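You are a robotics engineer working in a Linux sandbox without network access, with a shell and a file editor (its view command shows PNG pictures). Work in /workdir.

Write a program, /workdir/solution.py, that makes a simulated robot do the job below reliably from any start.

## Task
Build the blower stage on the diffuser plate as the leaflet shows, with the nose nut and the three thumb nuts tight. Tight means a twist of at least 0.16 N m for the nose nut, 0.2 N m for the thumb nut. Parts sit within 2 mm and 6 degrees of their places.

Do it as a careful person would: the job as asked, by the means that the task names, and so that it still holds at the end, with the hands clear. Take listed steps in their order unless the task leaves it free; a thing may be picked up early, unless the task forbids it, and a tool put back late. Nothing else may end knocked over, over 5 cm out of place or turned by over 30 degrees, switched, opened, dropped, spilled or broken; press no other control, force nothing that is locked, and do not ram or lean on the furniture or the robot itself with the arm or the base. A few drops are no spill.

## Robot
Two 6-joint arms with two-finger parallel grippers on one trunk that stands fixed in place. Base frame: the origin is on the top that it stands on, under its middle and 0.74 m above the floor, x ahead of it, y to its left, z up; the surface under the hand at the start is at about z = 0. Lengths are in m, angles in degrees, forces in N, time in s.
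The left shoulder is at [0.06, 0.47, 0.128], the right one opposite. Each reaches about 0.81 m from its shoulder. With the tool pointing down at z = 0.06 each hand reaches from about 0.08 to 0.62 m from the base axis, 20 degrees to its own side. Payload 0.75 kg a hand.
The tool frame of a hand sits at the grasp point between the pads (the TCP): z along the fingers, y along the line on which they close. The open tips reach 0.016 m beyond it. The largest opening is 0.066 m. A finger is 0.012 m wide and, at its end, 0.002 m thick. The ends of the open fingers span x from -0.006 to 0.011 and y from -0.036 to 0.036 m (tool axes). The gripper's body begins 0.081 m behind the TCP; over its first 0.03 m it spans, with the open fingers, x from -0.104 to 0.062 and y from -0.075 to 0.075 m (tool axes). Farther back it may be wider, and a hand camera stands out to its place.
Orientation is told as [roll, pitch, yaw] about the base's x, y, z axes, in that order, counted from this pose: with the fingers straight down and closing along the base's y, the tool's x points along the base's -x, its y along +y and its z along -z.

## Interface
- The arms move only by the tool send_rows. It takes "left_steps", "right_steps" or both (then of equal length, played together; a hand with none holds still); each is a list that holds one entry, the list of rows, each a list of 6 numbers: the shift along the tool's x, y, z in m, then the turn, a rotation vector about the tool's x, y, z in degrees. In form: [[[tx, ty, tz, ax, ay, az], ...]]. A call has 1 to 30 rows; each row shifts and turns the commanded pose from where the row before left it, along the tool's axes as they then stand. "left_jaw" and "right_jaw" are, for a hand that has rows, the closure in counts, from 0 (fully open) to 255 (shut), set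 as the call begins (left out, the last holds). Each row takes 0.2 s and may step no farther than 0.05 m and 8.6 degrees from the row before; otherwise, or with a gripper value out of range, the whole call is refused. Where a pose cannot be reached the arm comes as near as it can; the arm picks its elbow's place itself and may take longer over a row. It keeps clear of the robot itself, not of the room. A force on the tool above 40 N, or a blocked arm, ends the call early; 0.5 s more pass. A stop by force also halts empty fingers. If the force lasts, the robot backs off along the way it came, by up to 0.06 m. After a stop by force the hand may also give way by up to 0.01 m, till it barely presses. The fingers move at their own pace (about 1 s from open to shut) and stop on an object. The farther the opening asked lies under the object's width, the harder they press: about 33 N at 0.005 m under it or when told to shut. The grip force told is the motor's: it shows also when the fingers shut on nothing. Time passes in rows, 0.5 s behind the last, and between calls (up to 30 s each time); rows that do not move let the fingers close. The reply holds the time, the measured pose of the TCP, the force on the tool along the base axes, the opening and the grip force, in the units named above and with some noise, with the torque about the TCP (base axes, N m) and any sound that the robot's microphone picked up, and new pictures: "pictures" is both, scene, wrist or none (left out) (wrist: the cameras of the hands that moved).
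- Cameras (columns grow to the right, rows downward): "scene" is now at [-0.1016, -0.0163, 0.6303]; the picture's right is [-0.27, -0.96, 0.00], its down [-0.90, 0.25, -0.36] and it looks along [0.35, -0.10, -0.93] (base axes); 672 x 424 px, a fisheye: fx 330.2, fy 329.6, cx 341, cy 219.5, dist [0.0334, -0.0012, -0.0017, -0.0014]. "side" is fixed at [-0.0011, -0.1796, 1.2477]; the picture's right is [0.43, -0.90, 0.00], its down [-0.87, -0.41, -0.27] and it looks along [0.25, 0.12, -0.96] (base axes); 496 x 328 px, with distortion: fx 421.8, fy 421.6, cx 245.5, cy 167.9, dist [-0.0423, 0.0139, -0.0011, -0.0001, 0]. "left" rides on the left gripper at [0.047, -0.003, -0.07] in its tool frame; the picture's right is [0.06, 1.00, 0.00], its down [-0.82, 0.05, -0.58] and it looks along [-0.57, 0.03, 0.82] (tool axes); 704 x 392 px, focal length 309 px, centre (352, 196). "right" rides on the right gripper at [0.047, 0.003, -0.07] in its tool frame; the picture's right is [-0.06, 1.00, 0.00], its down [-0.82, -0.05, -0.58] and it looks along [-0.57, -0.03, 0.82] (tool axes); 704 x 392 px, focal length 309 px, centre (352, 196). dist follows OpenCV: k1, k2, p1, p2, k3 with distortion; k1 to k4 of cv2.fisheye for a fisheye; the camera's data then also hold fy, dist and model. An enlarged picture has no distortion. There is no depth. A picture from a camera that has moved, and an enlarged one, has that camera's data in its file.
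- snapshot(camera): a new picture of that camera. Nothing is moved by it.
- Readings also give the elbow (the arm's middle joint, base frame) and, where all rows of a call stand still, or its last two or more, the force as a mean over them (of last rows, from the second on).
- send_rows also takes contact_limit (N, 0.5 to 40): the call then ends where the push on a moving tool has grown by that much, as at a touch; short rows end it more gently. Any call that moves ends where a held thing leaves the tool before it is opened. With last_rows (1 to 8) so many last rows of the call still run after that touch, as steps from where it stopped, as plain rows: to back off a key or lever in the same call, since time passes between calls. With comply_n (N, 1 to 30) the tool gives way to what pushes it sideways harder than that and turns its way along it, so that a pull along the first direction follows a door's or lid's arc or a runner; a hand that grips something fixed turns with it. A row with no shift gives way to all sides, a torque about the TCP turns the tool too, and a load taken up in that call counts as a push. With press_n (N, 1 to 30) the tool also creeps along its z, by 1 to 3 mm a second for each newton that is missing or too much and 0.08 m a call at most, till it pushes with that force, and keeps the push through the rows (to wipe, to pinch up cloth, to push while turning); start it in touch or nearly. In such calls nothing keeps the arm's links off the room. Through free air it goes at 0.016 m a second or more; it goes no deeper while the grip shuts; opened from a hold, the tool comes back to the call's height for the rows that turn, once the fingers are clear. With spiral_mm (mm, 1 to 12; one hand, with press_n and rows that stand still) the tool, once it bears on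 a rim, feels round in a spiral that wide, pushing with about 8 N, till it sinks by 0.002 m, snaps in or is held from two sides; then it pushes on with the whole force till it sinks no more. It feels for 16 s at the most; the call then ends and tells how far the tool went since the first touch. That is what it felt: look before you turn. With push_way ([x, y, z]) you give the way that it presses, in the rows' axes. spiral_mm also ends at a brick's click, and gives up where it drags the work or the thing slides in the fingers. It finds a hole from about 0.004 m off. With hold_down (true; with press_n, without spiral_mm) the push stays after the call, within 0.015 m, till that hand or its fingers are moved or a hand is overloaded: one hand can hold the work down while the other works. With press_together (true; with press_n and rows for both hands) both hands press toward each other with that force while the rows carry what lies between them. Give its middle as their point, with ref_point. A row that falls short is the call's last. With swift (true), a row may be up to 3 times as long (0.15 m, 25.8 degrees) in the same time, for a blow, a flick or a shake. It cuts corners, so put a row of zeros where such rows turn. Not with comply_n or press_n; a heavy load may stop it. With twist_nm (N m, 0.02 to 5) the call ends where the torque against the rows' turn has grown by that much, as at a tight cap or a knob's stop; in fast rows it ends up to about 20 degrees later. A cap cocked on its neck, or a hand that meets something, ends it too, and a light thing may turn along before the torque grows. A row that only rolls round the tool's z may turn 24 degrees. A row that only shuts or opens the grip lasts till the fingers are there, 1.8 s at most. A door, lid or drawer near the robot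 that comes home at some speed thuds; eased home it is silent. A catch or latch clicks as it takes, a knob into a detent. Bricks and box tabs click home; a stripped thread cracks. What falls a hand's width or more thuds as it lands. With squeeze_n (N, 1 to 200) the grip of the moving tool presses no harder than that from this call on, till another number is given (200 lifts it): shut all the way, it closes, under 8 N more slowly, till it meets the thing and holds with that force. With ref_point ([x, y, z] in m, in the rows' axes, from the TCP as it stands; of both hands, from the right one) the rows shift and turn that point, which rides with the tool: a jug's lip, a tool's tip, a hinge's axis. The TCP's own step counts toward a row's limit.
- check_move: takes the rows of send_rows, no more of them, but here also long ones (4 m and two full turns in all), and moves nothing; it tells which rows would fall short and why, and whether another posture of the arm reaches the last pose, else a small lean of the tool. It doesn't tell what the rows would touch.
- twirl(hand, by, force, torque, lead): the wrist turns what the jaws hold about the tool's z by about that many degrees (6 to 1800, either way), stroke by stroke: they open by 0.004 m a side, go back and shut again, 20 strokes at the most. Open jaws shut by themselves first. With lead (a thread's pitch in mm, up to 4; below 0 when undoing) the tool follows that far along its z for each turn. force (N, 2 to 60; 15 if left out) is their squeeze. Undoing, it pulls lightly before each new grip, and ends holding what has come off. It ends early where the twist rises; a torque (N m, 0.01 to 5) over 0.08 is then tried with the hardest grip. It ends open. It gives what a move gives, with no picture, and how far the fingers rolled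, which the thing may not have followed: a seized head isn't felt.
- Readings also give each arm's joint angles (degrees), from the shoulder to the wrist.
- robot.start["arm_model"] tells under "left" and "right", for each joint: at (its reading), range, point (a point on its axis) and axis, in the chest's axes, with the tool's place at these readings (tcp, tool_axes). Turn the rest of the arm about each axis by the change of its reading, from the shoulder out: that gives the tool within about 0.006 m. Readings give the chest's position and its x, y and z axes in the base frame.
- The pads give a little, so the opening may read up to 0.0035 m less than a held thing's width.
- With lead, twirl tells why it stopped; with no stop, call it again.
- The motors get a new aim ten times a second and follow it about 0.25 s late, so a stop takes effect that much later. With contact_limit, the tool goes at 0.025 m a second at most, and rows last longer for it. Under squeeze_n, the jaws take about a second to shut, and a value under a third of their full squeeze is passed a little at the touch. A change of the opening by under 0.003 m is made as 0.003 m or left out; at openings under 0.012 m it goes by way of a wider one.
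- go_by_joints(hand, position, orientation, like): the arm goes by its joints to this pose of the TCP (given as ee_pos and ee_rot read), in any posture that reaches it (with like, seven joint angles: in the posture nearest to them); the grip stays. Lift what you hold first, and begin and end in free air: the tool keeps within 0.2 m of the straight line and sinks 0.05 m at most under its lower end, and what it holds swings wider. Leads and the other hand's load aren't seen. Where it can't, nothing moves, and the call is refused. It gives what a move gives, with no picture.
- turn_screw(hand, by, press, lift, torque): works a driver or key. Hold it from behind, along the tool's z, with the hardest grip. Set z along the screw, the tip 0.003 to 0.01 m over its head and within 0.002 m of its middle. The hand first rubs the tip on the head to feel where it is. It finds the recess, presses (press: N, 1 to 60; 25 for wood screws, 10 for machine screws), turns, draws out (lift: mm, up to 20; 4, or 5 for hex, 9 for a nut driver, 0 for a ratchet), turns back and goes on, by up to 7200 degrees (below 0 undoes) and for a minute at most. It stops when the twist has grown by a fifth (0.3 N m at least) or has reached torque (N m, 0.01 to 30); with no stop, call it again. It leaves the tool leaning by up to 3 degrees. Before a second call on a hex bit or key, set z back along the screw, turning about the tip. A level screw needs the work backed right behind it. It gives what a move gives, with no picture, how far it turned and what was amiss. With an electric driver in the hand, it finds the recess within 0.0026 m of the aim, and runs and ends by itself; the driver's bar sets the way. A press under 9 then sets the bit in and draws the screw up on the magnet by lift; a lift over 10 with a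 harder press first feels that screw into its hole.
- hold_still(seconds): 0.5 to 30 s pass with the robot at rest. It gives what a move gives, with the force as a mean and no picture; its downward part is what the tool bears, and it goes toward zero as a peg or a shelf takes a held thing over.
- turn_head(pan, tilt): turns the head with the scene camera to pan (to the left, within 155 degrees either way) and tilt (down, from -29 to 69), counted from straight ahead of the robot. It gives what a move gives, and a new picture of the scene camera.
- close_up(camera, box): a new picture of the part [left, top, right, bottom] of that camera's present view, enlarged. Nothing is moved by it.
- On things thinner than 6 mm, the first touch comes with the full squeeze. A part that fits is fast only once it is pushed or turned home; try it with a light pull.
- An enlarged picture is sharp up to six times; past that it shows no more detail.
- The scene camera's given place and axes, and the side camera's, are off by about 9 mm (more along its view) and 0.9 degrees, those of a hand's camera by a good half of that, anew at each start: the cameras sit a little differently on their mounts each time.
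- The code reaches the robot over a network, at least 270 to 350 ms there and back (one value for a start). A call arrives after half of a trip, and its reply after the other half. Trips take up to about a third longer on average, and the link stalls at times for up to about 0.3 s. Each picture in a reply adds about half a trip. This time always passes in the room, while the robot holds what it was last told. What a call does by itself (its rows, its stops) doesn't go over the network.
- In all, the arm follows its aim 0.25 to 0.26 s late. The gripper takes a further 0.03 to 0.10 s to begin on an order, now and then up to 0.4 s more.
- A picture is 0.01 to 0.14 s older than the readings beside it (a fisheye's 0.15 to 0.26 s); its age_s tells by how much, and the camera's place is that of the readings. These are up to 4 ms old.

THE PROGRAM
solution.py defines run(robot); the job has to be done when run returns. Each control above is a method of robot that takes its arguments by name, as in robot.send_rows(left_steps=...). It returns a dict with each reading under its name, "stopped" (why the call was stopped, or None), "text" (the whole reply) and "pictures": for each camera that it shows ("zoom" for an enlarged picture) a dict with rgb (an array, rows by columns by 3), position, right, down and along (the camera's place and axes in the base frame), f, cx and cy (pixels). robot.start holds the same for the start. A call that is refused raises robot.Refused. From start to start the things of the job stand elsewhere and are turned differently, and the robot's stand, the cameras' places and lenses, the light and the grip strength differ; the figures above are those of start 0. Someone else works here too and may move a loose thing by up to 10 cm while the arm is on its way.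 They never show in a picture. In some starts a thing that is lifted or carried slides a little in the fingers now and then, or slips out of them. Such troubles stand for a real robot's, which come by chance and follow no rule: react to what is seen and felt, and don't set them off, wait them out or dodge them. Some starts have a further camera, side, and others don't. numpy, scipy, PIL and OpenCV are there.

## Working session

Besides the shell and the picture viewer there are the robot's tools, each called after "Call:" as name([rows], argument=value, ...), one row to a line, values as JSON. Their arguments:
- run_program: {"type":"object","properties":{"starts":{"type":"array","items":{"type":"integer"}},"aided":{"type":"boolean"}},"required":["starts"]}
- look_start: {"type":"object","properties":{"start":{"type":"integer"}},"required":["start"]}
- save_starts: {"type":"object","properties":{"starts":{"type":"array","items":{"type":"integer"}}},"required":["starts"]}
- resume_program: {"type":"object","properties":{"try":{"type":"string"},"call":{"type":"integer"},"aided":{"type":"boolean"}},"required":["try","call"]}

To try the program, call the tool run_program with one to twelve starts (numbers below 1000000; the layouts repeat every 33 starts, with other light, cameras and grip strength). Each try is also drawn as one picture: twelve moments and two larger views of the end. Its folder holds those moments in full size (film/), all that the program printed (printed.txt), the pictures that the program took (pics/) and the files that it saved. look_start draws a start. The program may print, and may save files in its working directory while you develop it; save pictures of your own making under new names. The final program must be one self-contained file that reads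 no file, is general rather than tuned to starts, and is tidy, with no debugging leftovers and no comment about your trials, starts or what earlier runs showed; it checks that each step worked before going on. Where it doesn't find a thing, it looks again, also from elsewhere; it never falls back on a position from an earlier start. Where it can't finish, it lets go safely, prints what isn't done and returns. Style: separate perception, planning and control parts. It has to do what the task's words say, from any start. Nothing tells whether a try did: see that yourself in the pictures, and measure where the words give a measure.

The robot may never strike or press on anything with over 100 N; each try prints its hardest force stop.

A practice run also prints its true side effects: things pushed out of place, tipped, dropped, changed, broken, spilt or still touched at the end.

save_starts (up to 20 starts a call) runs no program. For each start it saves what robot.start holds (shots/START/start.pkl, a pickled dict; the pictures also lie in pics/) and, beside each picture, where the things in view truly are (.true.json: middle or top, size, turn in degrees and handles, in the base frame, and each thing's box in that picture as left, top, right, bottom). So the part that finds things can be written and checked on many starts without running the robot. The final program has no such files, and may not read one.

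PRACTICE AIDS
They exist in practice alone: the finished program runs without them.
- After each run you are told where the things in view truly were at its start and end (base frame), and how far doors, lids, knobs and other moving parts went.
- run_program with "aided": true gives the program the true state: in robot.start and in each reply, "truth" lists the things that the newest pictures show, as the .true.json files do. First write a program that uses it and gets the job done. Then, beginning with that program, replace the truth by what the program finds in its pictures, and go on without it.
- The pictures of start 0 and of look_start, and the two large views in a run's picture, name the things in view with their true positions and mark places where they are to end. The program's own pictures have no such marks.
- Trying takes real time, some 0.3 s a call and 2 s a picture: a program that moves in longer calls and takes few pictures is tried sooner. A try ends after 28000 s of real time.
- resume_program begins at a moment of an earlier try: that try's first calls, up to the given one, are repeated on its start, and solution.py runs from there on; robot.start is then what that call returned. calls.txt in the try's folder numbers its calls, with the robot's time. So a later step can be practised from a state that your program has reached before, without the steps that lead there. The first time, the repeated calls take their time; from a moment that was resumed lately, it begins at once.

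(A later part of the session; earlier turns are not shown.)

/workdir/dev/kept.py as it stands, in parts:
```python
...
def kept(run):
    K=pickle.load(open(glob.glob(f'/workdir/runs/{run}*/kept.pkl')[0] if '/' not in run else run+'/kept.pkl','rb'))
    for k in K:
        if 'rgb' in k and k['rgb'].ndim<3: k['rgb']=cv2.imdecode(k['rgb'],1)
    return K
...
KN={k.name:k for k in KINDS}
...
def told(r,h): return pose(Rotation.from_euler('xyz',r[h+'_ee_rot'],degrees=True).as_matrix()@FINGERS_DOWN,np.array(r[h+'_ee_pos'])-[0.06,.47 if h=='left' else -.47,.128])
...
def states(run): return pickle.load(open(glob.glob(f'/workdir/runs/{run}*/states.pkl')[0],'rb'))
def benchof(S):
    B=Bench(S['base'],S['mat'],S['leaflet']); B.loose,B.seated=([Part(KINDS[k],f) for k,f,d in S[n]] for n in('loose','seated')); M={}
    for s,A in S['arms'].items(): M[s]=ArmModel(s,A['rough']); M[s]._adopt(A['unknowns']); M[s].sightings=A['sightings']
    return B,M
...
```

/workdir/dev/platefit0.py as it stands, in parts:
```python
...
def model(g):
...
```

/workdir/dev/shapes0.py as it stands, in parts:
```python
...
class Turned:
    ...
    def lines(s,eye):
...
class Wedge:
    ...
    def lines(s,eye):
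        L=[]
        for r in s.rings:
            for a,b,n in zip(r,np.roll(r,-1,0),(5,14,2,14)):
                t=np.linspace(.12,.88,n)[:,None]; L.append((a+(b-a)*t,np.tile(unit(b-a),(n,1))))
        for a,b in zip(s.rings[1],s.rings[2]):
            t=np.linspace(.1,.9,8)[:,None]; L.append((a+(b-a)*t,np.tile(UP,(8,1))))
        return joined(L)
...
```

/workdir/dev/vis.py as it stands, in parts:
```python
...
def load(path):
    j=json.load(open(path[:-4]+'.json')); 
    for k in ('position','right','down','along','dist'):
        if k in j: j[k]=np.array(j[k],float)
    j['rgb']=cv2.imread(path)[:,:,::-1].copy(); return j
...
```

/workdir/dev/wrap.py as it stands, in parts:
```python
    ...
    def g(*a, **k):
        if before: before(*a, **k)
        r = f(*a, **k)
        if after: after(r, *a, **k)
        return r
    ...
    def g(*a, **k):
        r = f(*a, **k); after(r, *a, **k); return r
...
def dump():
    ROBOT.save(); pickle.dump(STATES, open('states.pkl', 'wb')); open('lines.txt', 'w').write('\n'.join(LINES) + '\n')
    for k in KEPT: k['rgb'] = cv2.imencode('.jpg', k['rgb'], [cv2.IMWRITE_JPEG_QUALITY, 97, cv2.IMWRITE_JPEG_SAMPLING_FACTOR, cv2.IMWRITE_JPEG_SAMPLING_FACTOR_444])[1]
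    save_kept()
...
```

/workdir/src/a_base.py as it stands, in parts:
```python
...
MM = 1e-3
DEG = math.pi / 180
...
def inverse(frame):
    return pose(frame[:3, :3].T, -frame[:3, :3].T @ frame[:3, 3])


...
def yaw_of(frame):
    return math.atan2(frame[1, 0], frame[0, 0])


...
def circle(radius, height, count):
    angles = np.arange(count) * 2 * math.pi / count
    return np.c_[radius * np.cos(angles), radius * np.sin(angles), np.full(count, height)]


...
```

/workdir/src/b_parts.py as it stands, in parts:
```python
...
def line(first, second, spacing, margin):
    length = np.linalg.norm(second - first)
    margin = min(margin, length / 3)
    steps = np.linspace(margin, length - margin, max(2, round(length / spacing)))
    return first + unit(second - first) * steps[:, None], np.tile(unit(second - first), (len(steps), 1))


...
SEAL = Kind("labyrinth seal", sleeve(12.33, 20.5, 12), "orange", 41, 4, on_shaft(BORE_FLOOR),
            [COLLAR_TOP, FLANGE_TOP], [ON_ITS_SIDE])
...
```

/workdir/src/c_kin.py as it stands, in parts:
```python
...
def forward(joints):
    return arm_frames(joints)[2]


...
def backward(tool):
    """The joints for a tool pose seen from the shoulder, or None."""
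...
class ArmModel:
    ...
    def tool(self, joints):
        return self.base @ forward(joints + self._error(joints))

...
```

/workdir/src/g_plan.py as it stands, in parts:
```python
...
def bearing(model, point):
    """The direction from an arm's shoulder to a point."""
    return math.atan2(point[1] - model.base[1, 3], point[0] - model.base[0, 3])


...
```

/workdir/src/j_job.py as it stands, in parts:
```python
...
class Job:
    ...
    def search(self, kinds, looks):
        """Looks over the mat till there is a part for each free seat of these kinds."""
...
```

```bash
cd /workdir; cat dev/kept.py; ls -la runs/036_start46; ls runs | tr '\n' ' '
```

```text
import sys,glob,pickle
for f in sorted(glob.glob('/workdir/src/*.py')): exec(compile(open(f).read(),f,'exec'))
sys.path.insert(0,'/workdir'); from mont import montage
np.set_printoptions(precision=3, suppress=True, linewidth=200)
def kept(run):
    K=pickle.load(open(glob.glob(f'/workdir/runs/{run}*/kept.pkl')[0] if '/' not in run else run+'/kept.pkl','rb'))
    for k in K:
        if 'rgb' in k and k['rgb'].ndim<3: k['rgb']=cv2.imdecode(k['rgb'],1)
    return K
def viewof(k):
    v=View(k,k['camera'].copy()); v.joints=k.get('joints'); return v
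def bgr(k): return np.ascontiguousarray((k['rgb'] if isinstance(k,dict) else k.rgb.astype(np.uint8))[:,:,::-1])
def dots(im,uv,col=(0,0,255),r=1.0):
    for u in np.asarray(uv).reshape(-1,2):
        if abs(u).max()<5000: cv2.circle(im,(int(u[0]*16),int(u[1]*16)),int(16*r),col,-1,cv2.LINE_AA,4)
    return im
def sheet(ims,cols,scale=1.0,out='/workdir/v/a.png'):
    h=max(i.shape[0] for i in ims); w=max(i.shape[1] for i in ims); rows=-(-len(ims)//cols)
    S=np.zeros((rows*h,cols*w,3),np.uint8)
    for n,i in enumerate(ims): S[n//cols*h:n//cols*h+i.shape[0],n%cols*w:n%cols*w+i.shape[1]]=i
    cv2.imwrite(out,cv2.resize(S,None,fx=scale,fy=scale,interpolation=cv2.INTER_AREA if scale<1 else cv2.INTER_CUBIC))
def label(im,t): cv2.putText(im,str(t),(3,14),0,.5,(0,255,255),1,cv2.LINE_AA); return im
def overlay(v,kind,T,im=None,hidden=None,col=(0,0,255)):
    im=bgr(v) if im is None else im
    P,W=free_edges(v,kind.shape,T,hidden); return dots(im,v.project(transform(T,P)),col,.8)
KN={k.name:k for k in KINDS}
def runlog(run): return pickle.load(open(glob.glob(f'/workdir/runs/{run}*/log.pkl')[0],'rb'))
def told(r,h): return pose(Rotation.from_euler('xyz',r[h+'_ee_rot'],degrees=True).as_matrix()@FINGERS_DOWN,np.array(r[h+'_ee_pos'])-[0.06,.47 if h=='left' else -.47,.128])
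def replay(run,h):
    aim=None; out=[]
    for i,(n,k,r) in enumerate(runlog(run)):
        if n=='go_by_joints' and k['hand']==h: aim=told({h+'_ee_pos':k['position'],h+'_ee_rot':k['orientation']},h)
        if n=='send_rows' and h+'_steps' in k:
            for row in k[h+'_steps'][0]: aim=nudged(aim,np.r_[row[:3],np.radians(row[3:])])
            out.append((i,r['clock'],len(k[h+'_steps'][0]),backward(aim),backward(told(r,h)),r))
    return out
def survey(run):
    """views with final calibration"""
    K=kept(run); M={}
    for k in K:
        if k['tag']=='model':
            m=ArmModel(k['side'],k['rough']); m._adopt(k['unknowns']); M[k['side']]=m; B=Bench(k['base'],find_mat(viewof(K[0])),k['leaflet'])
    B.base=pose(rot_z(math.atan2(*(M['left'].base-M['right'].base)[:2,3]*[-1,1])),(M['left'].base+M['right'].base)[:3,3]*[.5,.5,0])@pose(None,[-.06,0,0])
    V=[]
    for k in K:
        if k['tag'] in('plate','survey'):
            v=viewof(k); v.camera=M[k['side']].camera(k['joints']); v.tool=M[k['side']].tool(k['joints']); v.k=k; v.model=M[k['side']]; V.append(v)
    return B,M,V
def states(run): return pickle.load(open(glob.glob(f'/workdir/runs/{run}*/states.pkl')[0],'rb'))
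def benchof(S):
    B=Bench(S['base'],S['mat'],S['leaflet']); B.loose,B.seated=([Part(KINDS[k],f) for k,f,d in S[n]] for n in('loose','seated')); M={}
    for s,A in S['arms'].items(): M[s]=ArmModel(s,A['rough']); M[s]._adopt(A['unknowns']); M[s].sightings=A['sightings']
    return B,M
def show(K,idx,cols=3,scale=.75):
    ims=[]
    for i in idx:
        v=viewof(K[i]); im=bgr(v)
        for tag,k,f,sh in K[i].get('fits',[])[-1:]: overlay(v,KINDS[k],f,im)
        ims.append(label(im,f"{i} {[(t,KINDS[k].name[-6:],round(sh,2)) for t,k,f,sh in K[i].get('fits',[])]}"))
    sheet(ims,cols,scale)
total 26616
drwxr-xr-x  2 agent agent     4096 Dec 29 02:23 .
drwxr-xr-x 72 agent agent     4096 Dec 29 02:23 ..
-rw-r--r--  1 agent agent    26212 Jan  1  1970 calls.txt
-rw-r--r--  1 agent agent  1609821 Jan  1  1970 film.png
-rw-r--r--  1 agent agent 22621660 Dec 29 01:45 kept.pkl
-rw-r--r--  1 agent agent    21775 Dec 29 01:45 lines.txt
-rw-r--r--  1 agent agent  2641679 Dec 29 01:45 log.pkl
-rw-r--r--  1 agent agent      872 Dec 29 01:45 printed.txt
-rw-r--r--  1 agent agent   116048 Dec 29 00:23 solution.py
-rw-r--r--  1 agent agent   191792 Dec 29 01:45 states.pkl
002_start1 004_start0 005_start0 006_start0 007_start0 007_start1 008_start0 008_start1 009_start0 010_start0 011_start3 012_start3 013_start3 014_start0 015_start0 016_start0 017_start0 018_start0 019_start22 020_start0 021_start0 022_start0 023_start0 024_start0 025_start0 026_start13 026_start18 026_start25 026_start5 027_start0 027_start13 027_start18 027_start22 028_start13 028_start28 028_start3 028_start9 029_start9 030_start9 031_start13 031_start20 031_start3 031_start9 032_start33 032_start34 032_start35 032_start36 032_start37 032_start38 032_start39 032_start40 032_start41 032_start42 032_start43 032_start44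 033_start39 034_start39 035_start39 036_start45 036_start46 036_start47 036_start48 036_start49 036_start50 036_start51 036_start52 036_start53 036_start54 036_start55 036_start56 
```

```bash
cd /workdir && for d in runs/032_start* runs/036_start*; do echo "== $d"; awk '/MOVE .* seal/{p=1} /MOVE .* impeller/{p=0} p' $d/lines.txt | grep -E "MOVE|sink|seated|TROUBLE" | sed -E 's/^ *[0-9]+ #[0-9]+ +//; s/ +/ /g; s/\[ /[/g; s/ aim -6.5//; s/sink //; s/MOVE [0-9]+ labyrinth seal //; s/ from.*//; s/ v [0-9]+//' | tr '\n' '|' | cut -c1-900; echo; done
```

```text
== runs/032_start33
left lean 0 spin 270 w 41|[-0.1 -1.2 4.1] -> [0.2 1.1 -7. -0. 0.1 -0.2]|[-0.1 -1. 4.6] -> [0.1 0. -3.6 0.4 0.1 -0.2]|[0.1 0. -3.6] -> [0.1 -0.3 -3.7 0.6 -0. -0.1]|seated True 0.65 [0.1 -0.4 -0. -0. -0. -0. ]|

== runs/032_start34
left lean -19 spin 270 w 41|[0.1 -0.9 4.3] -> [0.4 1.6 -9.7 1.2 0.4 0.1]|[-0.2 0.1 1. ] -> [-0.3 -0.4 -4.6 1.3 0.5 0.2]|[-0.3 -0.4 -4.6] -> [-0.3 -0.4 -4.6 1.3 0.5 0.2]|seated True 0.62 [-0.2 -0.4 0. -0. 0. 0. ]|

== runs/032_start35
left lean -3 spin 330 w 41|[0.1 -0.2 2.9] -> [-1. 0.8 -7.4 0.3 0.6 0. ]|[-0.2 0. 3.5] -> [0.2 -0.1 -5.8 0.5 0.9 -0.1]|[0.2 -0.1 -5.8] -> [0.2 -0.1 -5.8 0.5 0.9 -0.1]|seated True 0.6 [0.5 -0.1 -0.2 0. 0. 1.5]|

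== runs/032_start36
right lean 0 spin 150 w 41|[-0.2 0.6 3.6] -> [1.6 0.6 -6.8 -0.9 -0.5 0.2]|[-0.6 0.2 3.7] -> [0.6 -0.3 -1.3 -1.3 -0.6 0.1]|[-0.7 1. 4.2] -> [-0.8 1.1 -0.1 2.9 7.1 0.2]|[-0.9 -0.6 4.8] -> [-0.6 -1.4 0.5 -1.4 -0.4 0.2]|[-2.6 1.1 10.7] -> [-0.8 0.2 -1.9 -0.4 -0.4 0.2]|[-0.8 0.2 -1.9] -> [-0.9 0.2 -1.9 -0.4 -0.4 0.1]|seated True 0.73 [-0.5 0.3 -0.1 0. 0. 0.5]|

== runs/032_start37
left lean 12 spin 300 w 41|[0.3 -1.4 5.7] -> [0.2 0.3 -7.8 1. -0.4 0.1]|[-0.2 -0.8 3.6] -> [0.2 0. -4.2 1.5 -0.2 0.1]|[0.2 0. -4.2] -> [0.3 -0.1 -4.3 1.4 -0.1 -0.1]|seated True 0.65 [-0.1 -0.3 -0.3 -0. -0. 3. ]|

== runs/032_start38
left lean 0 spin 300 w 41|TROUBLE the left arm was stopped: stopped in row 4 (left hand): the held thing left the tool; the commanded pose is now the measured one|left lean 0 spin 270 w 41|[0.6 -0.4 4.1] -> [0.2 1. -9.9 -0. 0.6 0.1]|[-0.2 -0.4 -0.5] -> [0.1 -0.5 -4. -0.1 0.6 0.2]|[0.1 -0.5 -4. ] -> [0.1 -0.6 -4. -0.1 0.6 0.2]|seated True 0.6 [-0.3 -0.3 -0.1 -0. 0. -0.6]|

== runs/032_start39
left lean -19 spin 330 w 41|[-0.1 -0.2 1.9] -> [-1.2 0.2 -8.7 0.9 0.1 -0.1]|[-0.2 0.5 2.4] -> [-0.2 0.2 -3.8 1.3 0.2 -0.1]|[-0.2 0.2 -3.8] -> [-0.1 0.3 -3.8 1.4 0.4 -0. ]|seated True 0.77 [0.5 -0. 0. -0. -0. -0. ]|

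== runs/032_start40

== runs/032_start41
left lean -19 spin 270 w 41|[-0.3 -1.3 6.4] -> [-0.3 1.1 -9.4 0.5 0.4 0.3]|[-0.1 -0.2 3. ] -> [-0. -0.7 -3.9 0.7 0.1 0.3]|[-0. -0.7 -3.9] -> [0.2 -1. -4.7 0.7 0.1 0.3]|seated True 0.59 [0.1 0. 0.4 -0.1 0. -0. ]|

== runs/032_start42
left lean -12 spin 240 w 41|[0.2 0.1 -1.7] -> [0.5 1.2 -8.9 -0.4 -0.5 0. ]|[-0.6 -0.6 5.3] -> [-1.5 -2.1 -1.3 -0.7 -0.6 0. ]|[-0.8 -1.5 5.2] -> [-1.2 -1. -0.2 3.3 -1.5 0.4]|[-0.6 0.8 2.3] -> [-1.6 0.2 -0.5 3.9 -1.3 0.2]|[0.7 -0.2 1.6] -> [0.1 -0.5 0.6 1.9 -1.9 -0.3]|[-0.7 -0.4 0.4] -> [-1.4 -1.3 -0.9 -1.2 0.4 -0.4]|[-0.8 -1.4 6.6] -> [-0.5 -0.2 -1.3 5.7 -3. -0.2]|[1.6 -0.5 1.7] -> [0.3 -0.6 0.9 5.3 -2.5 -0.4]|[-1.8 0.2 1. ] -> [-2.1 0.1 1. 4.1 -0.8 -0.3]|[-1. -1.3 6.9] -> [-0.8 -1. 0.4 2.6 -1.2 -0.3]|[0.4 1.6 2.4] -> [0.4 1.6 1.2 3.1 -1.1 -0.2]|TROUBLE the labyrinth seal did not go in|right lean 12 spin 0 w 41|[0.8 0.2 5.4] -> [-1. -0.2 -6.8 -0.3 0.3 0.4]|[0.5 -0.5 3.1] -> [0. -0.8 -3.8 -0.5 0.9 0.4]|[0. -0.8 -3.8] -> [0.2 -1. -3.9 -0.4 1.1 0.3]|seated True 0.66 [0.4 0.4 0.1 -0. -0. -0. ]|

== runs/032_start43
left lean -12 spin 30 w 41|[0.5 -0. 4.5] -> [-0.3 -0.6 -8.2 -0.4 0.7 0.1]|[0.8 0.2 5.1] -> [0.4 -0.3 -3.9 -0.4 0.9 0. ]|[0.4 -0.3 -3.9] -> [0.5 -0.2 -4.1 -0.4 1. -0.1]|seated True 0.77 [0.5 0.6 0.1 0. -0. 0. ]|

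== runs/032_start44
left lean 0 spin 180 w 41|[-0.9 0.1 5. ] -> [1.8 -0.1 -9.7 -0.2 -0.3 -0.1]|[-0.4 0.2 1.5] -> [-0.6 0.2 0.2 -0.2 0.3 -0.2]|[-1. -0.7 3.7] -> [-2. -0.3 -0.6 -0.3 0.1 -0.3]|[-0.5 1.4 7.4] -> [0.5 1.4 1.3 1.1 -4.4 -0.4]|[0.1 -0.1 5.1] -> [0.5 0.4 -3.8 0.8 -5.1 0.1]|[0.5 0.4 -3.8] -> [0.5 0.4 -3.8 0.8 -5.1 0.1]|seated True 0.73 [-0.4 -0.6 -0.5 -0. -0. 0.6]|

== runs/036_start45
right lean -7 spin 60 w 41|[1. 0.8 6.5] -> [-0.3 -1.7 -7.6 -0.1 0.6 -0.2]|[0.2 0.4 2.7] -> [-0.1 0.7 0.4 0.2 0.8 -0.4]|[1.3 0.9 4.3] -> [0.9 -0. 0.2 -0. 0.5 -0.2]|[-0.4 0.7 5.5] -> [-0.5 0.3 0.2 -0.2 0.7 -0.2]|[0.6 1.7 6.2] -> [-0.3 0.5 0.1 -0.5 0.7 -0.2]|[1.1 1. 10.5] -> [-0.2 -0.9 -3.4 -1.2 1. -0.2]|[-0.2 -0.9 -3.4] -> [-0.2 -0.9 -3.5 -1.2 1. -0.2]|seated 0.68 [-0.2 -0.1 -0. -0. -0. 0.9]|

== runs/036_start46
left lean 0 spin 60 w 41|[0.4 0.1 3.5] -> [-0.6 -1.5 -9.4 -1.3 0.8 -0.5]|[0.4 0.2 1.7] -> [0.7 -0. 0.7 -1. 0.5 -0.5]|[0.4 1.6 3.6] -> [-0.3 1.4 -0. 0.3 0.1 -0.3]|[1.2 0.7 11. ] -> [0.1 0. -4.3 -1. 0.2 -0.1]|[0.1 0. -4.3] -> [0.2 0.2 -4.3 -1. 0.2 -0.1]|seated 0.61 [0.7 0.2 -0. 0. -0. 0. ]|

== runs/036_start47
left lean 0 spin 30 w 41|[0.3 -0.3 2.9] -> [0.2 -0.5 -6.7 0.4 -0.2 -0.2]|[0.2 -0.1 2.8] -> [-0.1 -0.1 0.2 0.4 0.2 -0.2]|[1.3 1.3 4.4] -> [0.5 1. 0.3 0.9 -0.6 -0.3]|[2. 0.1 10.5] -> [0.2 -0.2 -4.1 -0.2 0.1 -0.3]|[0.2 -0.2 -4.1] -> [0.6 0. -4.3 -0.2 0.1 -0.4]|seated 0.68 [-0.1 0.1 -0.1 0. -0. 1.8]|

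== runs/036_start48
left lean 22 spin 330 w 41|[-0.6 0.5 6. ] -> [0.1 -1.2 -8.3 -0.2 0.1 0.1]|[0.1 -0. 0.9] -> [0.3 0.3 0.4 -0.1 0.2 0. ]|[-0.4 0.9 8.9] -> [-0.3 0.6 0.1 -0.5 0.2 -0.1]|[1. 1.1 6.9] -> [1.1 -0.3 -3.5 -1.6 -1.4 -0.2]|[1.1 -0.3 -3.5] -> [1. -0.3 -3.5 -1.6 -1.4 -0.1]|seated 0.56 [-0.2 0.7 0.3 0. 0. -0. ]|

== runs/036_start49
right lean -12 spin 60 w 41|[0.5 0.7 6.3] -> [-0.4 -1. -7.3 -0. 0.9 -0.5]|[0.3 0.9 3.8] -> [-0.3 0.2 -3.5 -0.3 1.3 0.1]|[-0.3 0.2 -3.5] -> [-0.3 0.2 -3.5 -0.3 1.3 0.1]|seated 0.67 [-0.4 -0.1 -0.1 0. 0. -2.1]|

== runs/036_start50
left lean -19 spin 30 w 41|[0.7 0.2 5.8] -> [-1.2 0. -9.7 0.2 0.3 0.1]|[0.5 0.1 2.7] -> [1.2 0.6 0.1 0.3 -0.1 0. ]|[0.3 1.4 5.1] -> [0.6 1.6 -0.1 -0.9 2.6 -0.1]|[0.8 -1. 4.8] -> [1.4 -0.3 -0. -2.4 1.6 0.3]|[-0.9 0.3 0.6] -> [-0.8 0.2 -3.3 -0.6 1.3 -0.1]|[-0.8 0.2 -3.3] -> [-0.6 0.4 -3.3 -0.7 1.4 -0.1]|seated 0.64 [0.4 0.2 0.5 0. -0.1 -0.5]|

== runs/036_start51
left lean 0 spin 60 w 41|[0.3 1.3 5.2] -> [-1.2 -0.2 -7.3 -0.4 0.3 0. ]|[0. 0.4 2.8] -> [-0.4 -0.3 -3.7 -1. 0.4 0. ]|[-0.4 -0.3 -3.7] -> [-0.4 -0.3 -3.7 -1.1 0.5 0. ]|seated 0.65 [-0.3 -0.2 -0.1 0. 0. -0. ]|

== runs/036_start52
left lean -7 spin 330 w 41|[0.3 -0.3 3.2] -> [-1.5 0.6 -9.9 0.4 0.1 -0.1]|[-0.2 -0.2 0.9] -> [-0. -0.6 0.3 0.3 -0.3 -0.2]|[2.4 -0.4 9.9] -> [1.2 -0.2 -2.1 0.5 -0.8 -0.4]|[1.2 -0.2 -2.1] -> [0.9 0.2 -4.4 0.7 -0.6 -0.3]|seated 0.53 [0.3 -0.1 -0.3 0. -0. 1.5]|

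== runs/036_start53
left lean -7 spin 60 w 41|[0.2 0. 1.7] -> [-0.7 -1.1 -7.1 -0.3 0.1 -0. ]|[0.4 0.1 3.1] -> [1.1 0.8 -1.7 -0.2 0. -0. ]|[-0. 1.3 3.5] -> [0.1 0.7 -0.3 -5.4 3.9 -0.2]|[1.4 -0.1 4.2] -> [0.4 -0.1 -1.4 -6.9 3.6 0.1]|[-0.5 -0. 2.7] -> [-0.4 -0.2 1.2 -5.9 3.4 0.1]|[1.2 1.2 4.3] -> [0.8 0.7 -1.1 -4.1 1.9 0.2]|[0.5 0.5 6.5] -> [-0.3 -0.8 -3.8 -7.3 4.3 0.2]|[-0.3 -0.8 -3.8] -> [-0.3 -0.7 -3.8 -7.5 4.4 0.2]|seated 0.68 [-0.1 0.3 0. -0. 0. 0. ]|

== runs/036_start54
left lean 0 spin 30 w 41|[0.4 0.4 3.8] -> [-1.1 -0. -8.1 0.5 1. -0.3]|[-0.3 0.4 0.9] -> [0.2 0.6 0.4 0.6 0.6 -0.3]|[1.8 1.5 11.9] -> [0.9 0.6 -1.7 0.2 0.9 -0.3]|[1.1 -0.9 2.5] -> [0.7 -0.1 -1.9 -3.1 6.3 -0.2]|[0.7 -0.1 -1.9] -> [0.7 -0.2 -1.9 -3.1 6.4 -0.2]|seated 0.0 [2.5 0.9 0.2 -0. 0. -0. ]|seated 0.0 [2.4 0.8 0.2 0. -0. -0. ]|seated 0.37 [2.1 1. -0. 0. -0. 0. ]|

== runs/036_start55
left lean 12 spin 300 w 41|[0.7 -1.1 5.8] -> [-0.6 0.8 -6.8 0.2 0.6 0.1]|[0.3 -1. 2.5] -> [-0.3 -0.2 -4.1 0.5 0.9 -0. ]|[-0.3 -0.2 -4.1] -> [-0.4 -0.2 -4.1 0.7 1. 0. ]|seated 0.77 [-0.5 0.3 -0.1 0. 0. 0. ]|

== runs/036_start56
left lean 0 spin 0 w 41|[0.1 -0.4 2.9] -> [-0.3 -0.3 -6.8 0.2 0.4 0. ]|[0.4 -0. 3. ] -> [1.3 -0.7 -0.4 0.3 0.4 0. ]|[1.7 0.2 7.1] -> [1. 0.3 0.6 1.9 4.1 -0.2]|[0.4 -1.1 6.1] -> [0.7 -1.1 -0.7 1.6 4.6 -0.1]|[0.5 0.4 6.4] -> [-0. 0.5 0.4 2.9 4.2 -0.2]|[1.3 -0.4 4.5] -> [0.9 -0.3 -0.8 1.5 4.1 -0.1]|[2. -0.6 9.3] -> [-0.1 -0.1 -4.4 2.1 6.6 -0.1]|[-0.1 -0.1 -4.4] -> [-0.2 -0.2 -4.5 2. 6.9 -0.2]|seated 0.72 [0.3 -0.3 -0.1 0. -0. -0. ]|
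```

```bash
cd /workdir && cat > dev/tries.py <<'EOF'
import sys,glob,re,collections
C=collections.defaultdict(list)
for d in sorted(sum((glob.glob(f'/workdir/runs/{r}_start*') for r in sys.argv[1:]),[])):
    cur=None
    for l in open(d+'/lines.txt'):
        m=re.search(r'MOVE \d+ (\w+ ?\w*) (left|right) .* to \[(.*)\] cost',l)
        if m:
            cur=None
            if float(m.group(3).split()[-1])>20: cur=[0,d[-2:],'']; C[m.group(1)].append(cur)
        elif cur and ' held ' in l and 'TROUBLE' not in l: cur[0]+=1
        elif cur and 'TROUBLE' in l: cur[2]='T'
for k,v in C.items():
    v=[x for x in v if x[0]]
    print(k,len(v),sorted(collections.Counter(x[0] for x in v).items()),[f'{x[1]}:{x[0]}{x[2]}' for x in v if x[0]>3 or x[2]])
EOF
python3 dev/tries.py 036; echo; awk '/MOVE .* shroud/{p=1} /MOVE .* thumb/{p=0} p' runs/036_start50/lines.txt | cut -c1-150 | sed -E 's/ +/ /g' | head -50;  grep -B26 "did not go in" runs/036_start52/lines.txt | cut -c1-150 | sed -E 's/ +/ /g'
```

```text
diffuser vane 109 [(1, 88), (2, 4), (3, 12), (4, 2), (5, 2), (11, 1)] ['45:4', '46:4', '50:5', '52:11T', '54:5']
shaft collar 12 [(1, 11), (2, 1)] []
labyrinth seal 12 [(1, 3), (2, 1), (3, 4), (4, 1), (5, 1), (6, 2)] ['45:5', '50:4', '53:6', '56:6']
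impeller 12 [(1, 12)] []
nose nut 12 [(1, 10), (3, 1), (6, 1)] ['54:1T', '56:6']
spacer sleeve 36 [(1, 21), (2, 2), (3, 9), (5, 1), (8, 3)] ['45:8', '46:5', '50:8', '56:8']
inlet shroud 13 [(1, 12), (11, 1)] ['50:11T']
thumb nut 35 [(1, 24), (2, 2), (3, 8), (5, 1)] ['46:1T', '50:5']

 1256 #705 MOVE 24 inlet shroud right lean 0 spin 30 w 54 from [ 139. -355.] to [ 0. 0. 66.] cost 0.0
 1264 #707 confirm [0.81, 0.81] [ 0. -0.7 0.3 -0.1 0.2 0. ] v 131
 1274 #714 picked 54.6 27.7 elbow 103
 1280 #715 sight False False False
 1280 #716 held 0.56 [-0.1 -0.2 -5.3 0.1 -0. -0.2] v 133
 1288 #722 sink [ 0.1 -0.2 3.5] -> [ 0.4 0. 0.8 -0.1 0.1 0. ] aim -6.5
 1290 #724 held 0.57 [-0.2 0.1 0.2 0.2 0.3 -0.1] v 134
 1295 #728 sink [1.1 0.3 1.5] -> [ 1.1 0.3 1.1 0.1 0.1 -0. ] aim -6.5
 1296 #730 held 0.56 [-0.2 -0.1 0.1 -0.1 0.3 -0.1] v 135
 1303 #735 sink [-1.1 0.4 2.3] -> [-1.1 0.4 0.9 -0. 1.1 -0. ] aim -6.5
 1304 #737 held 0.57 [ 0.4 0. 0.2 0.1 -0.6 0.1] v 136
 1311 #743 sink [0.2 1.1 1.7] -> [ 1.7 2.1 -2.9 -0.1 0.4 0.6] aim -6.5
 1313 #745 held 0.54 [-1.3 -0.3 0.3 -1. 2.7 -0.2] v 137
 1318 #749 sink [ 0.4 -0.3 5.3] -> [ 0.3 -0.4 1.1 -1.2 2.8 0.1] aim -6.5
 1320 #751 held 0.53 [ 1.5 0.7 0.1 1.2 -2.4 0.2] v 138
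 1325 #755 sink [0.2 0.6 2.8] -> [-0.2 0.4 1.1 0.2 0.8 0.3] aim -6.5
 1326 #757 held 0.56 [ 0.2 -0.1 0.2 -0.1 -0.3 0.1] v 139
 1332 #761 sink [1.1 1.5 2.3] -> [0.9 1.8 0.9 0.4 0.2 0.6] aim -6.5
 1333 #763 held 0.55 [-0.1 -0.2 0.1 -0.4 0.2 -0. ] v 140
 1347 #775 sink [-1. -1.1 1.8] -> [-1.4 -1.2 0.6 -0.7 1.1 -0.1] aim -6.5
 1348 #777 held 0.57 [ 0.1 0.3 0.6 0.6 -0.4 0. ] v 141
 1358 #785 sink [ 1.8 -0.7 2. ] -> [ 1.8 -0.5 1. 0.2 0.1 0.1] aim -6.5
 1359 #787 held 0.56 [-0.2 -0.1 0.1 -0.1 0.4 0.6] v 142
 1368 #794 sink [-0.6 1.9 3.2] -> [-1.1 1.9 0.6 0.7 1.4 0.3] aim -6.5
 1370 #796 held 0.56 [ 0.3 -0.5 0.5 -0.6 -0.8 -0.4] v 143
 1370 #796 TROUBLE the inlet shroud did not go in
 1384 #803 MOVE 25 inlet shroud right lean 0 spin 330 w 54 from [ 96. -267.] to [ 0. 0. 66.] cost 0.1
 1388 #805 confirm [0.75, 0.75] [ 0.9 -0.5 0.4 0.2 0.1 -7.2] v 144
 1397 #811 picked 54.6 26.9 elbow 110
 1402 #812 sight False False False
 1402 #813 held 0.7 [-0.9 0.3 0.1 0.1 0.2 -0.1] v 146
 1408 #818 sink [ 0.5 -0.2 3.5] -> [-0. 1.2 -9.6 0.8 0.3 -0.2] aim -6.5
 1411 #820 sink [ -0.1 1.7 -22.5] -> [ -0.1 1.6 -22.7 0.3 -0. -0.2] aim -26.5
 1414 #822 seated 0.76 [-0. 0.6 0.4 0.2 0.1 0. ] v 147
 438 #227 seated 0.93 [-0.5 0.1 0.1 0. -0. 0.3] v 69
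 438 #227 MOVE 9 diffuser vane right lean 12 spin 270 w 38 from [-227. 130.] to [60. -2. 44.] cost 1.9
 451 #231 confirm [0.71, 0.71, 0.26] [ 0.1 -0.3 -0.1 -0.1 -0. -0.2] v 70
 459 #237 picked 37.2 9.4 elbow 62
 463 #238 sight True [-0.2 0.1 -0.1] [-0.1 0. -0.1]
 463 #239 held 0.92 [-0.4 1.5 0.9 0.3 -0.1 -0.1] v 72
 472 #246 sink [ 0.4 -0. 5. ] -> [ 0.3 2.1 0.2 0.5 -0. 0.1] aim -6.5
 473 #248 held 0.93 [-0. -0. -0. 0.1 -0. 0.1] v 73
 479 #253 sink [ 1.2 -0.5 3.5] -> [ 1.2 0.6 0.2 0.1 -0. 0.5] aim -6.5
 480 #255 held 0.95 [ 0. 0. 0.1 0. 0. -0.1] v 74
 489 #262 sink [0.8 0.5 6.6] -> [ 1.8 1. 0.2 0.1 -0. -0. ] aim -6.5
 490 #264 held 0.93 [ 0. 0. 0.1 -0. -0.1 -0. ] v 75
 494 #267 sink [1.3 0. 5.8] -> [1.1 0.8 0.4 0.2 0. 0.1] aim -6.5
 495 #269 held 0.94 [-0. 0. 0. -0. 0. -0.] v 76
 510 #282 sink [-0.3 -1. 6. ] -> [ 0.1 1.5 -0. 0. 0.7 0.5] aim -6.5
 511 #284 held 0.92 [-0. 0. 0.1 0. 0.1 -0.1] v 77
 516 #288 sink [ 0.5 -0.6 4.7] -> [ 0. 1.4 0. -0.1 1. 0.4] aim -6.5
 517 #290 held 0.88 [ 0. -0. -0. -0. -0.1 0. ] v 78
 525 #297 sink [ 2.6 -0.1 3.7] -> [ 1.8 -0.1 0.5 -0. 0.7 0.1] aim -6.5
 526 #299 held 0.92 [ 0. 0. 0.2 0. -0.1 -0.1] v 79
 541 #312 sink [-0.6 0.3 4.1] -> [-0.2 1. 0.2 0.2 1.5 0.5] aim -6.5
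 542 #314 held 0.93 [ 0. 0. -0. 0.1 -0.2 0. ] v 80
 558 #329 sink [ 1.1 -2.3 4. ] -> [ 1.6 -1.8 0.6 -0.7 0.7 0.3] aim -6.5
 559 #331 held 0.93 [ 0.1 -0.1 -0. -0. -0.3 0. ] v 81
 564 #335 sink [1.3 1.1 6.6] -> [ 1.1 1.4 0.3 -0. 0.5 0.3] aim -6.5
 566 #337 held 0.9 [-0. 0.1 0.1 0.1 -0. -0. ] v 82
 566 #337 TROUBLE the diffuser vane did not go in
```

```bash
cd /workdir && cat > dev/arrive.py <<'EOF'
exec(open('/workdir/dev/kept.py').read())
import re
rows=[]
for d in sorted(sum((glob.glob(f'/workdir/runs/{r}_start*') for r in sys.argv[1:]),[])):
    K=pickle.load(open(d+'/kept.pkl','rb')); L=pickle.load(open(d+'/log.pkl','rb')); S=pickle.load(open(d+'/states.pkl','rb'))
    cur=None
    for l in open(d+'/lines.txt'):
        m=re.search(r'MOVE (\d+) (\w+ ?\w*) (left|right) lean (-?\d+) .* to \[(.*)\] cost',l)
        if m:
            cur=None; g=np.array(m.group(5).split(),float)*MM
            if g[2]>.02:
                kind=KN[m.group(2)]; seat=min(kind.seats,key=lambda s:np.linalg.norm(s[:3,3]-g)); si=int(m.group(1))
                cur=dict(kind=kind.name,side=m.group(3),lean=int(m.group(4)),n=0,run=d[-11:],si=si); model=benchof(S[min(si+1,len(S)-1)][1])[1][cur['side']]; held=None; stage=0
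        elif cur and (m:=re.search(r' held .* v (\d+)',l)):
            k=K[int(m.group(1))]; held=inverse(k['tool'])@k['fits'][-1][2]; c0=k['call']
        elif cur and held is not None and (m:=re.search(r'#(\d+)   sink \[(.*?)\] -> \[(.*?)\] aim -6.5',l)) and stage<len(kind.entries):
            c=int(m.group(1)); z0=float(m.group(2).split()[2]); z1=float(m.group(3).split()[2]); h=cur['side']; top=kind.entries[stage]
            J=lambda i: backward(told(L[i][2],h))
            ids=[i for i in range(c0+1,c+1) if isinstance(L[i][2],dict) and h+'_ee_pos' in L[i][2]]
            zs={i:((model.tool(J(i))@held)[2,3]-top)/MM for i in ids}
            dz=zs[c]-z1
            i0=min([i for i in ids if i<c],key=lambda i:abs(zs[i]-dz-z0)-1e-3*i)
            q=J(i0).copy()
            for _ in range(4): q[1]+=((model.tool(q)@held)[2,3]-top+.5*MM)/np.linalg.norm(forward(q)[:2,3])
            T=model.tool(q); pred=(T@held)[:2,3]-seat[:2,3]; end=(model.tool(J(c))@held)[:2,3]-seat[:2,3]
            ok=z1<(-3 if kind is not SEAL or stage==0 else -2.5)
            rows.append(dict(cur,stage=stage,pred=pred/MM,end=end/MM,z0=z0,z1=z1,ok=ok,radial=bearing(model,seat[:3,3]),toolx=math.atan2(T[1,0],T[0,0]),seatx=yaw_of(seat),dq=(J(c)-J(i0))/DEG,q=J(i0)/DEG,held=held,call=c,seat=seat[:2,3]))
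            cur['n']+=1
            if ok: stage+=1
pickle.dump(rows,open('/tmp/arrive.pkl','wb')); print(len(rows))
EOF
python3 dev/arrive.py 032 036 && cat > dev/arr2.py <<'EOF'
import pickle,numpy as np,cv2,math
from scipy.optimize import minimize
np.set_printoptions(precision=2,suppress=True)
R=pickle.load(open('/tmp/arrive.pkl','rb'))
def rt(v,a): return np.array([math.cos(a)*v[0]+math.sin(a)*v[1],-math.sin(a)*v[0]+math.cos(a)*v[1]])
groups=[('diffuser vane',0),('spacer sleeve',0),('thumb nut',0),('labyrinth seal',1),('nose nut',0),('shaft collar',0),('inlet shroud',0)]
ims=[]
for k,st in groups:
    X=[r for r in R if r['kind']==k and r['stage']==st]; row=[]
    for fr in (None,'radial','toolx','seatx'):
        A=[r[fr] if fr else 0 for r in X]; P=np.array([rt(r['pred'],a) for r,a in zip(X,A)]); ok=np.array([r['ok'] for r in X])
        def nll(p):
            d=np.linalg.norm(P-p[:2],axis=1); pr=np.clip(1/(1+np.exp((d-p[2])/.4)),.02,.98); return -np.where(ok,np.log(pr),np.log(1-pr)).sum()
        f=minimize(nll,[0,0,1.],method='Nelder-Mead')
        E=np.array([rt(r['end'],a) for r,a in zip(X,A)]); D=(E-P)[~ok]
        print(k,fr,len(X),ok.sum(),'centre',f.x,'nll',round(f.fun,1),'| end ok',E[ok].mean(0),E[ok].std(0),'| drift',D.mean(0) if len(D) else 0,D.std(0) if len(D) else 0)
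        im=np.full((240,240,3),255,np.uint8); cv2.line(im,(120,0),(120,240),(200,)*3); cv2.line(im,(0,120),(240,120),(200,)*3); cv2.circle(im,(120,120),40,(200,)*3)
        for p,o in zip(P,ok): cv2.circle(im,(int(120+40*p[0]),int(120-40*p[1])),2,(0,160,0) if o else (0,0,255),-1)
        cv2.putText(im,f'{k[-6:]} {fr}',(2,12),0,.4,(0,0,0)); row.append(im)
    ims.append(np.vstack(row))
cv2.imwrite('/workdir/v/a.png',np.hstack(ims[:4]))
EOF
python3 dev/arr2.py
```

```text
788
diffuser vane None 328 215 centre [-0.59 -0.1   1.22] nll 184.4 | end ok [-0.22 -0.01] [0.41 0.62] | drift [0.29 0.1 ] [0.54 0.86]
diffuser vane radial 328 215 centre [-0.79  0.03  1.39] nll 179.5 | end ok [-0.47 -0.05] [0.47 0.4 ] | drift [0.61 0.04] [0.69 0.53]
diffuser vane toolx 328 215 centre [ 0.18 -0.08  1.02] nll 200.3 | end ok [0.37 0.02] [0.48 0.48] | drift [-0.12  0.07] [0.72 0.77]
diffuser vane seatx 328 215 centre [-0.04 -0.08  0.99] nll 202.4 | end ok [-0.04 -0.09] [0.48 0.6 ] | drift [0.   0.17] [0.77 0.71]
spacer sleeve None 138 69 centre [-0.98 -0.92  1.48] nll 94.0 | end ok [-0.18 -0.4 ] [0.47 0.57] | drift [0.37 0.41] [0.5  0.59]
spacer sleeve radial 138 69 centre [-1.33  0.4   1.5 ] nll 91.7 | end ok [-0.47 -0.04] [0.6  0.38] | drift [ 0.62 -0.08] [0.6  0.38]
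spacer sleeve toolx 138 69 centre [ 0.7  -0.11  1.01] nll 104.2 | end ok [0.41 0.05] [0.63 0.42] | drift [-0.53  0.  ] [0.67 0.41]
spacer sleeve seatx 138 69 centre [-0.98 -0.92  1.48] nll 94.0 | end ok [-0.18 -0.4 ] [0.47 0.57] | drift [0.37 0.41] [0.5  0.59]
thumb nut None 102 67 centre [-31184525.3  -28883505.58  42505664.83] nll 56.6 | end ok [-0.12 -0.24] [0.5  0.59] | drift [0.46 0.18] [0.53 0.75]
thumb nut radial 102 67 centre [-1.98  3.22  4.09] nll 63.2 | end ok [-0.3  -0.03] [0.57 0.49] | drift [ 0.67 -0.21] [0.68 0.35]
thumb nut toolx 102 67 centre [-53146294.67   3197988.8   53242424.91] nll 58.4 | end ok [-0.26 -0.16] [0.55 0.52] | drift [0.7  0.09] [0.7  0.32]
thumb nut seatx 102 67 centre [-31184525.3  -28883505.58  42505664.83] nll 56.6 | end ok [-0.12 -0.24] [0.5  0.59] | drift [0.46 0.18] [0.53 0.75]
labyrinth seal None 68 21 centre [-0.52  0.02  0.46] nll 43.3 | end ok [-0.08 -0.08] [0.39 0.41] | drift [ 0.23 -0.59] [0.5  0.87]
labyrinth seal radial 68 21 centre [-0.95 -0.22  0.76] nll 41.0 | end ok [-0.06 -0.12] [0.44 0.35] | drift [ 0.73 -0.04] [0.85 0.39]
labyrinth seal toolx 68 21 centre [0.78 0.   0.66] nll 42.3 | end ok [-0.02  0.05] [0.48 0.32] | drift [-0.66  0.09] [0.88 0.43]
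labyrinth seal seatx 68 21 centre [-0.52  0.02  0.46] nll 43.3 | end ok [-0.08 -0.08] [0.39 0.41] | drift [ 0.23 -0.59] [0.5  0.87]
nose nut None 38 18 centre [-0.03 -0.46  0.69] nll 23.0 | end ok [-0.03 -0.18] [0.58 0.55] | drift [0.35 0.19] [0.4  0.49]
nose nut radial 38 18 centre [-0.17  0.17  0.6 ] nll 23.7 | end ok [-0.23 -0.25] [0.51 0.55] | drift [ 0.29 -0.15] [0.45 0.5 ]
nose nut toolx 38 18 centre [-0.2   0.2   0.61] nll 23.6 | end ok [-0.1  -0.32] [0.44 0.61] | drift [ 0.32 -0.02] [0.42 0.53]
nose nut seatx 38 18 centre [-0.03 -0.46  0.69] nll 23.0 | end ok [-0.03 -0.18] [0.58 0.55] | drift [0.35 0.19] [0.4  0.49]
shaft collar None 24 23 centre [ 0.   -0.    3.18] nll 4.4 | end ok [-0.11  0.16] [0.34 0.56] | drift [ 0.23 -0.07] [0. 0.]
shaft collar radial 24 23 centre [ 0.   -0.01  3.16] nll 4.4 | end ok [-0.21 -0.06] [0.51 0.4 ] | drift [0.16 0.19] [0. 0.]
shaft collar toolx 24 23 centre [ 0.   -0.01  3.16] nll 4.4 | end ok [0.15 0.11] [0.55 0.36] | drift [-0.07 -0.23] [0. 0.]
shaft collar seatx 24 23 centre [ 0.   -0.    3.18] nll 4.4 | end ok [-0.11  0.16] [0.34 0.56] | drift [ 0.23 -0.07] [0. 0.]
inlet shroud None 39 29 centre [-0.13 -0.06  1.13] nll 17.3 | end ok [-0.19 -0.62] [0.4  0.48] | drift [0.17 0.37] [0.52 0.33]
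inlet shroud radial 39 29 centre [-0.12  0.09  1.13] nll 17.2 | end ok [-0.64 -0.15] [0.53 0.31] | drift [0.4  0.07] [0.56 0.27]
inlet shroud toolx 39 29 centre [ 0.15 -0.03  1.13] nll 17.2 | end ok [0.55 0.05] [0.57 0.43] | drift [-0.33 -0.23] [0.61 0.12]
inlet shroud seatx 39 29 centre [-0.13 -0.06  1.13] nll 17.3 | end ok [-0.19 -0.62] [0.4  0.48] | drift [0.17 0.37] [0.52 0.33]/workdir/dev/arr2.py:13: RuntimeWarning: overflow encountered in exp
  d=np.linalg.norm(P-p[:2],axis=1); pr=np.clip(1/(1+np.exp((d-p[2])/.4)),.02,.98); return -np.where(ok,np.log(pr),np.log(1-pr)).sum()
```

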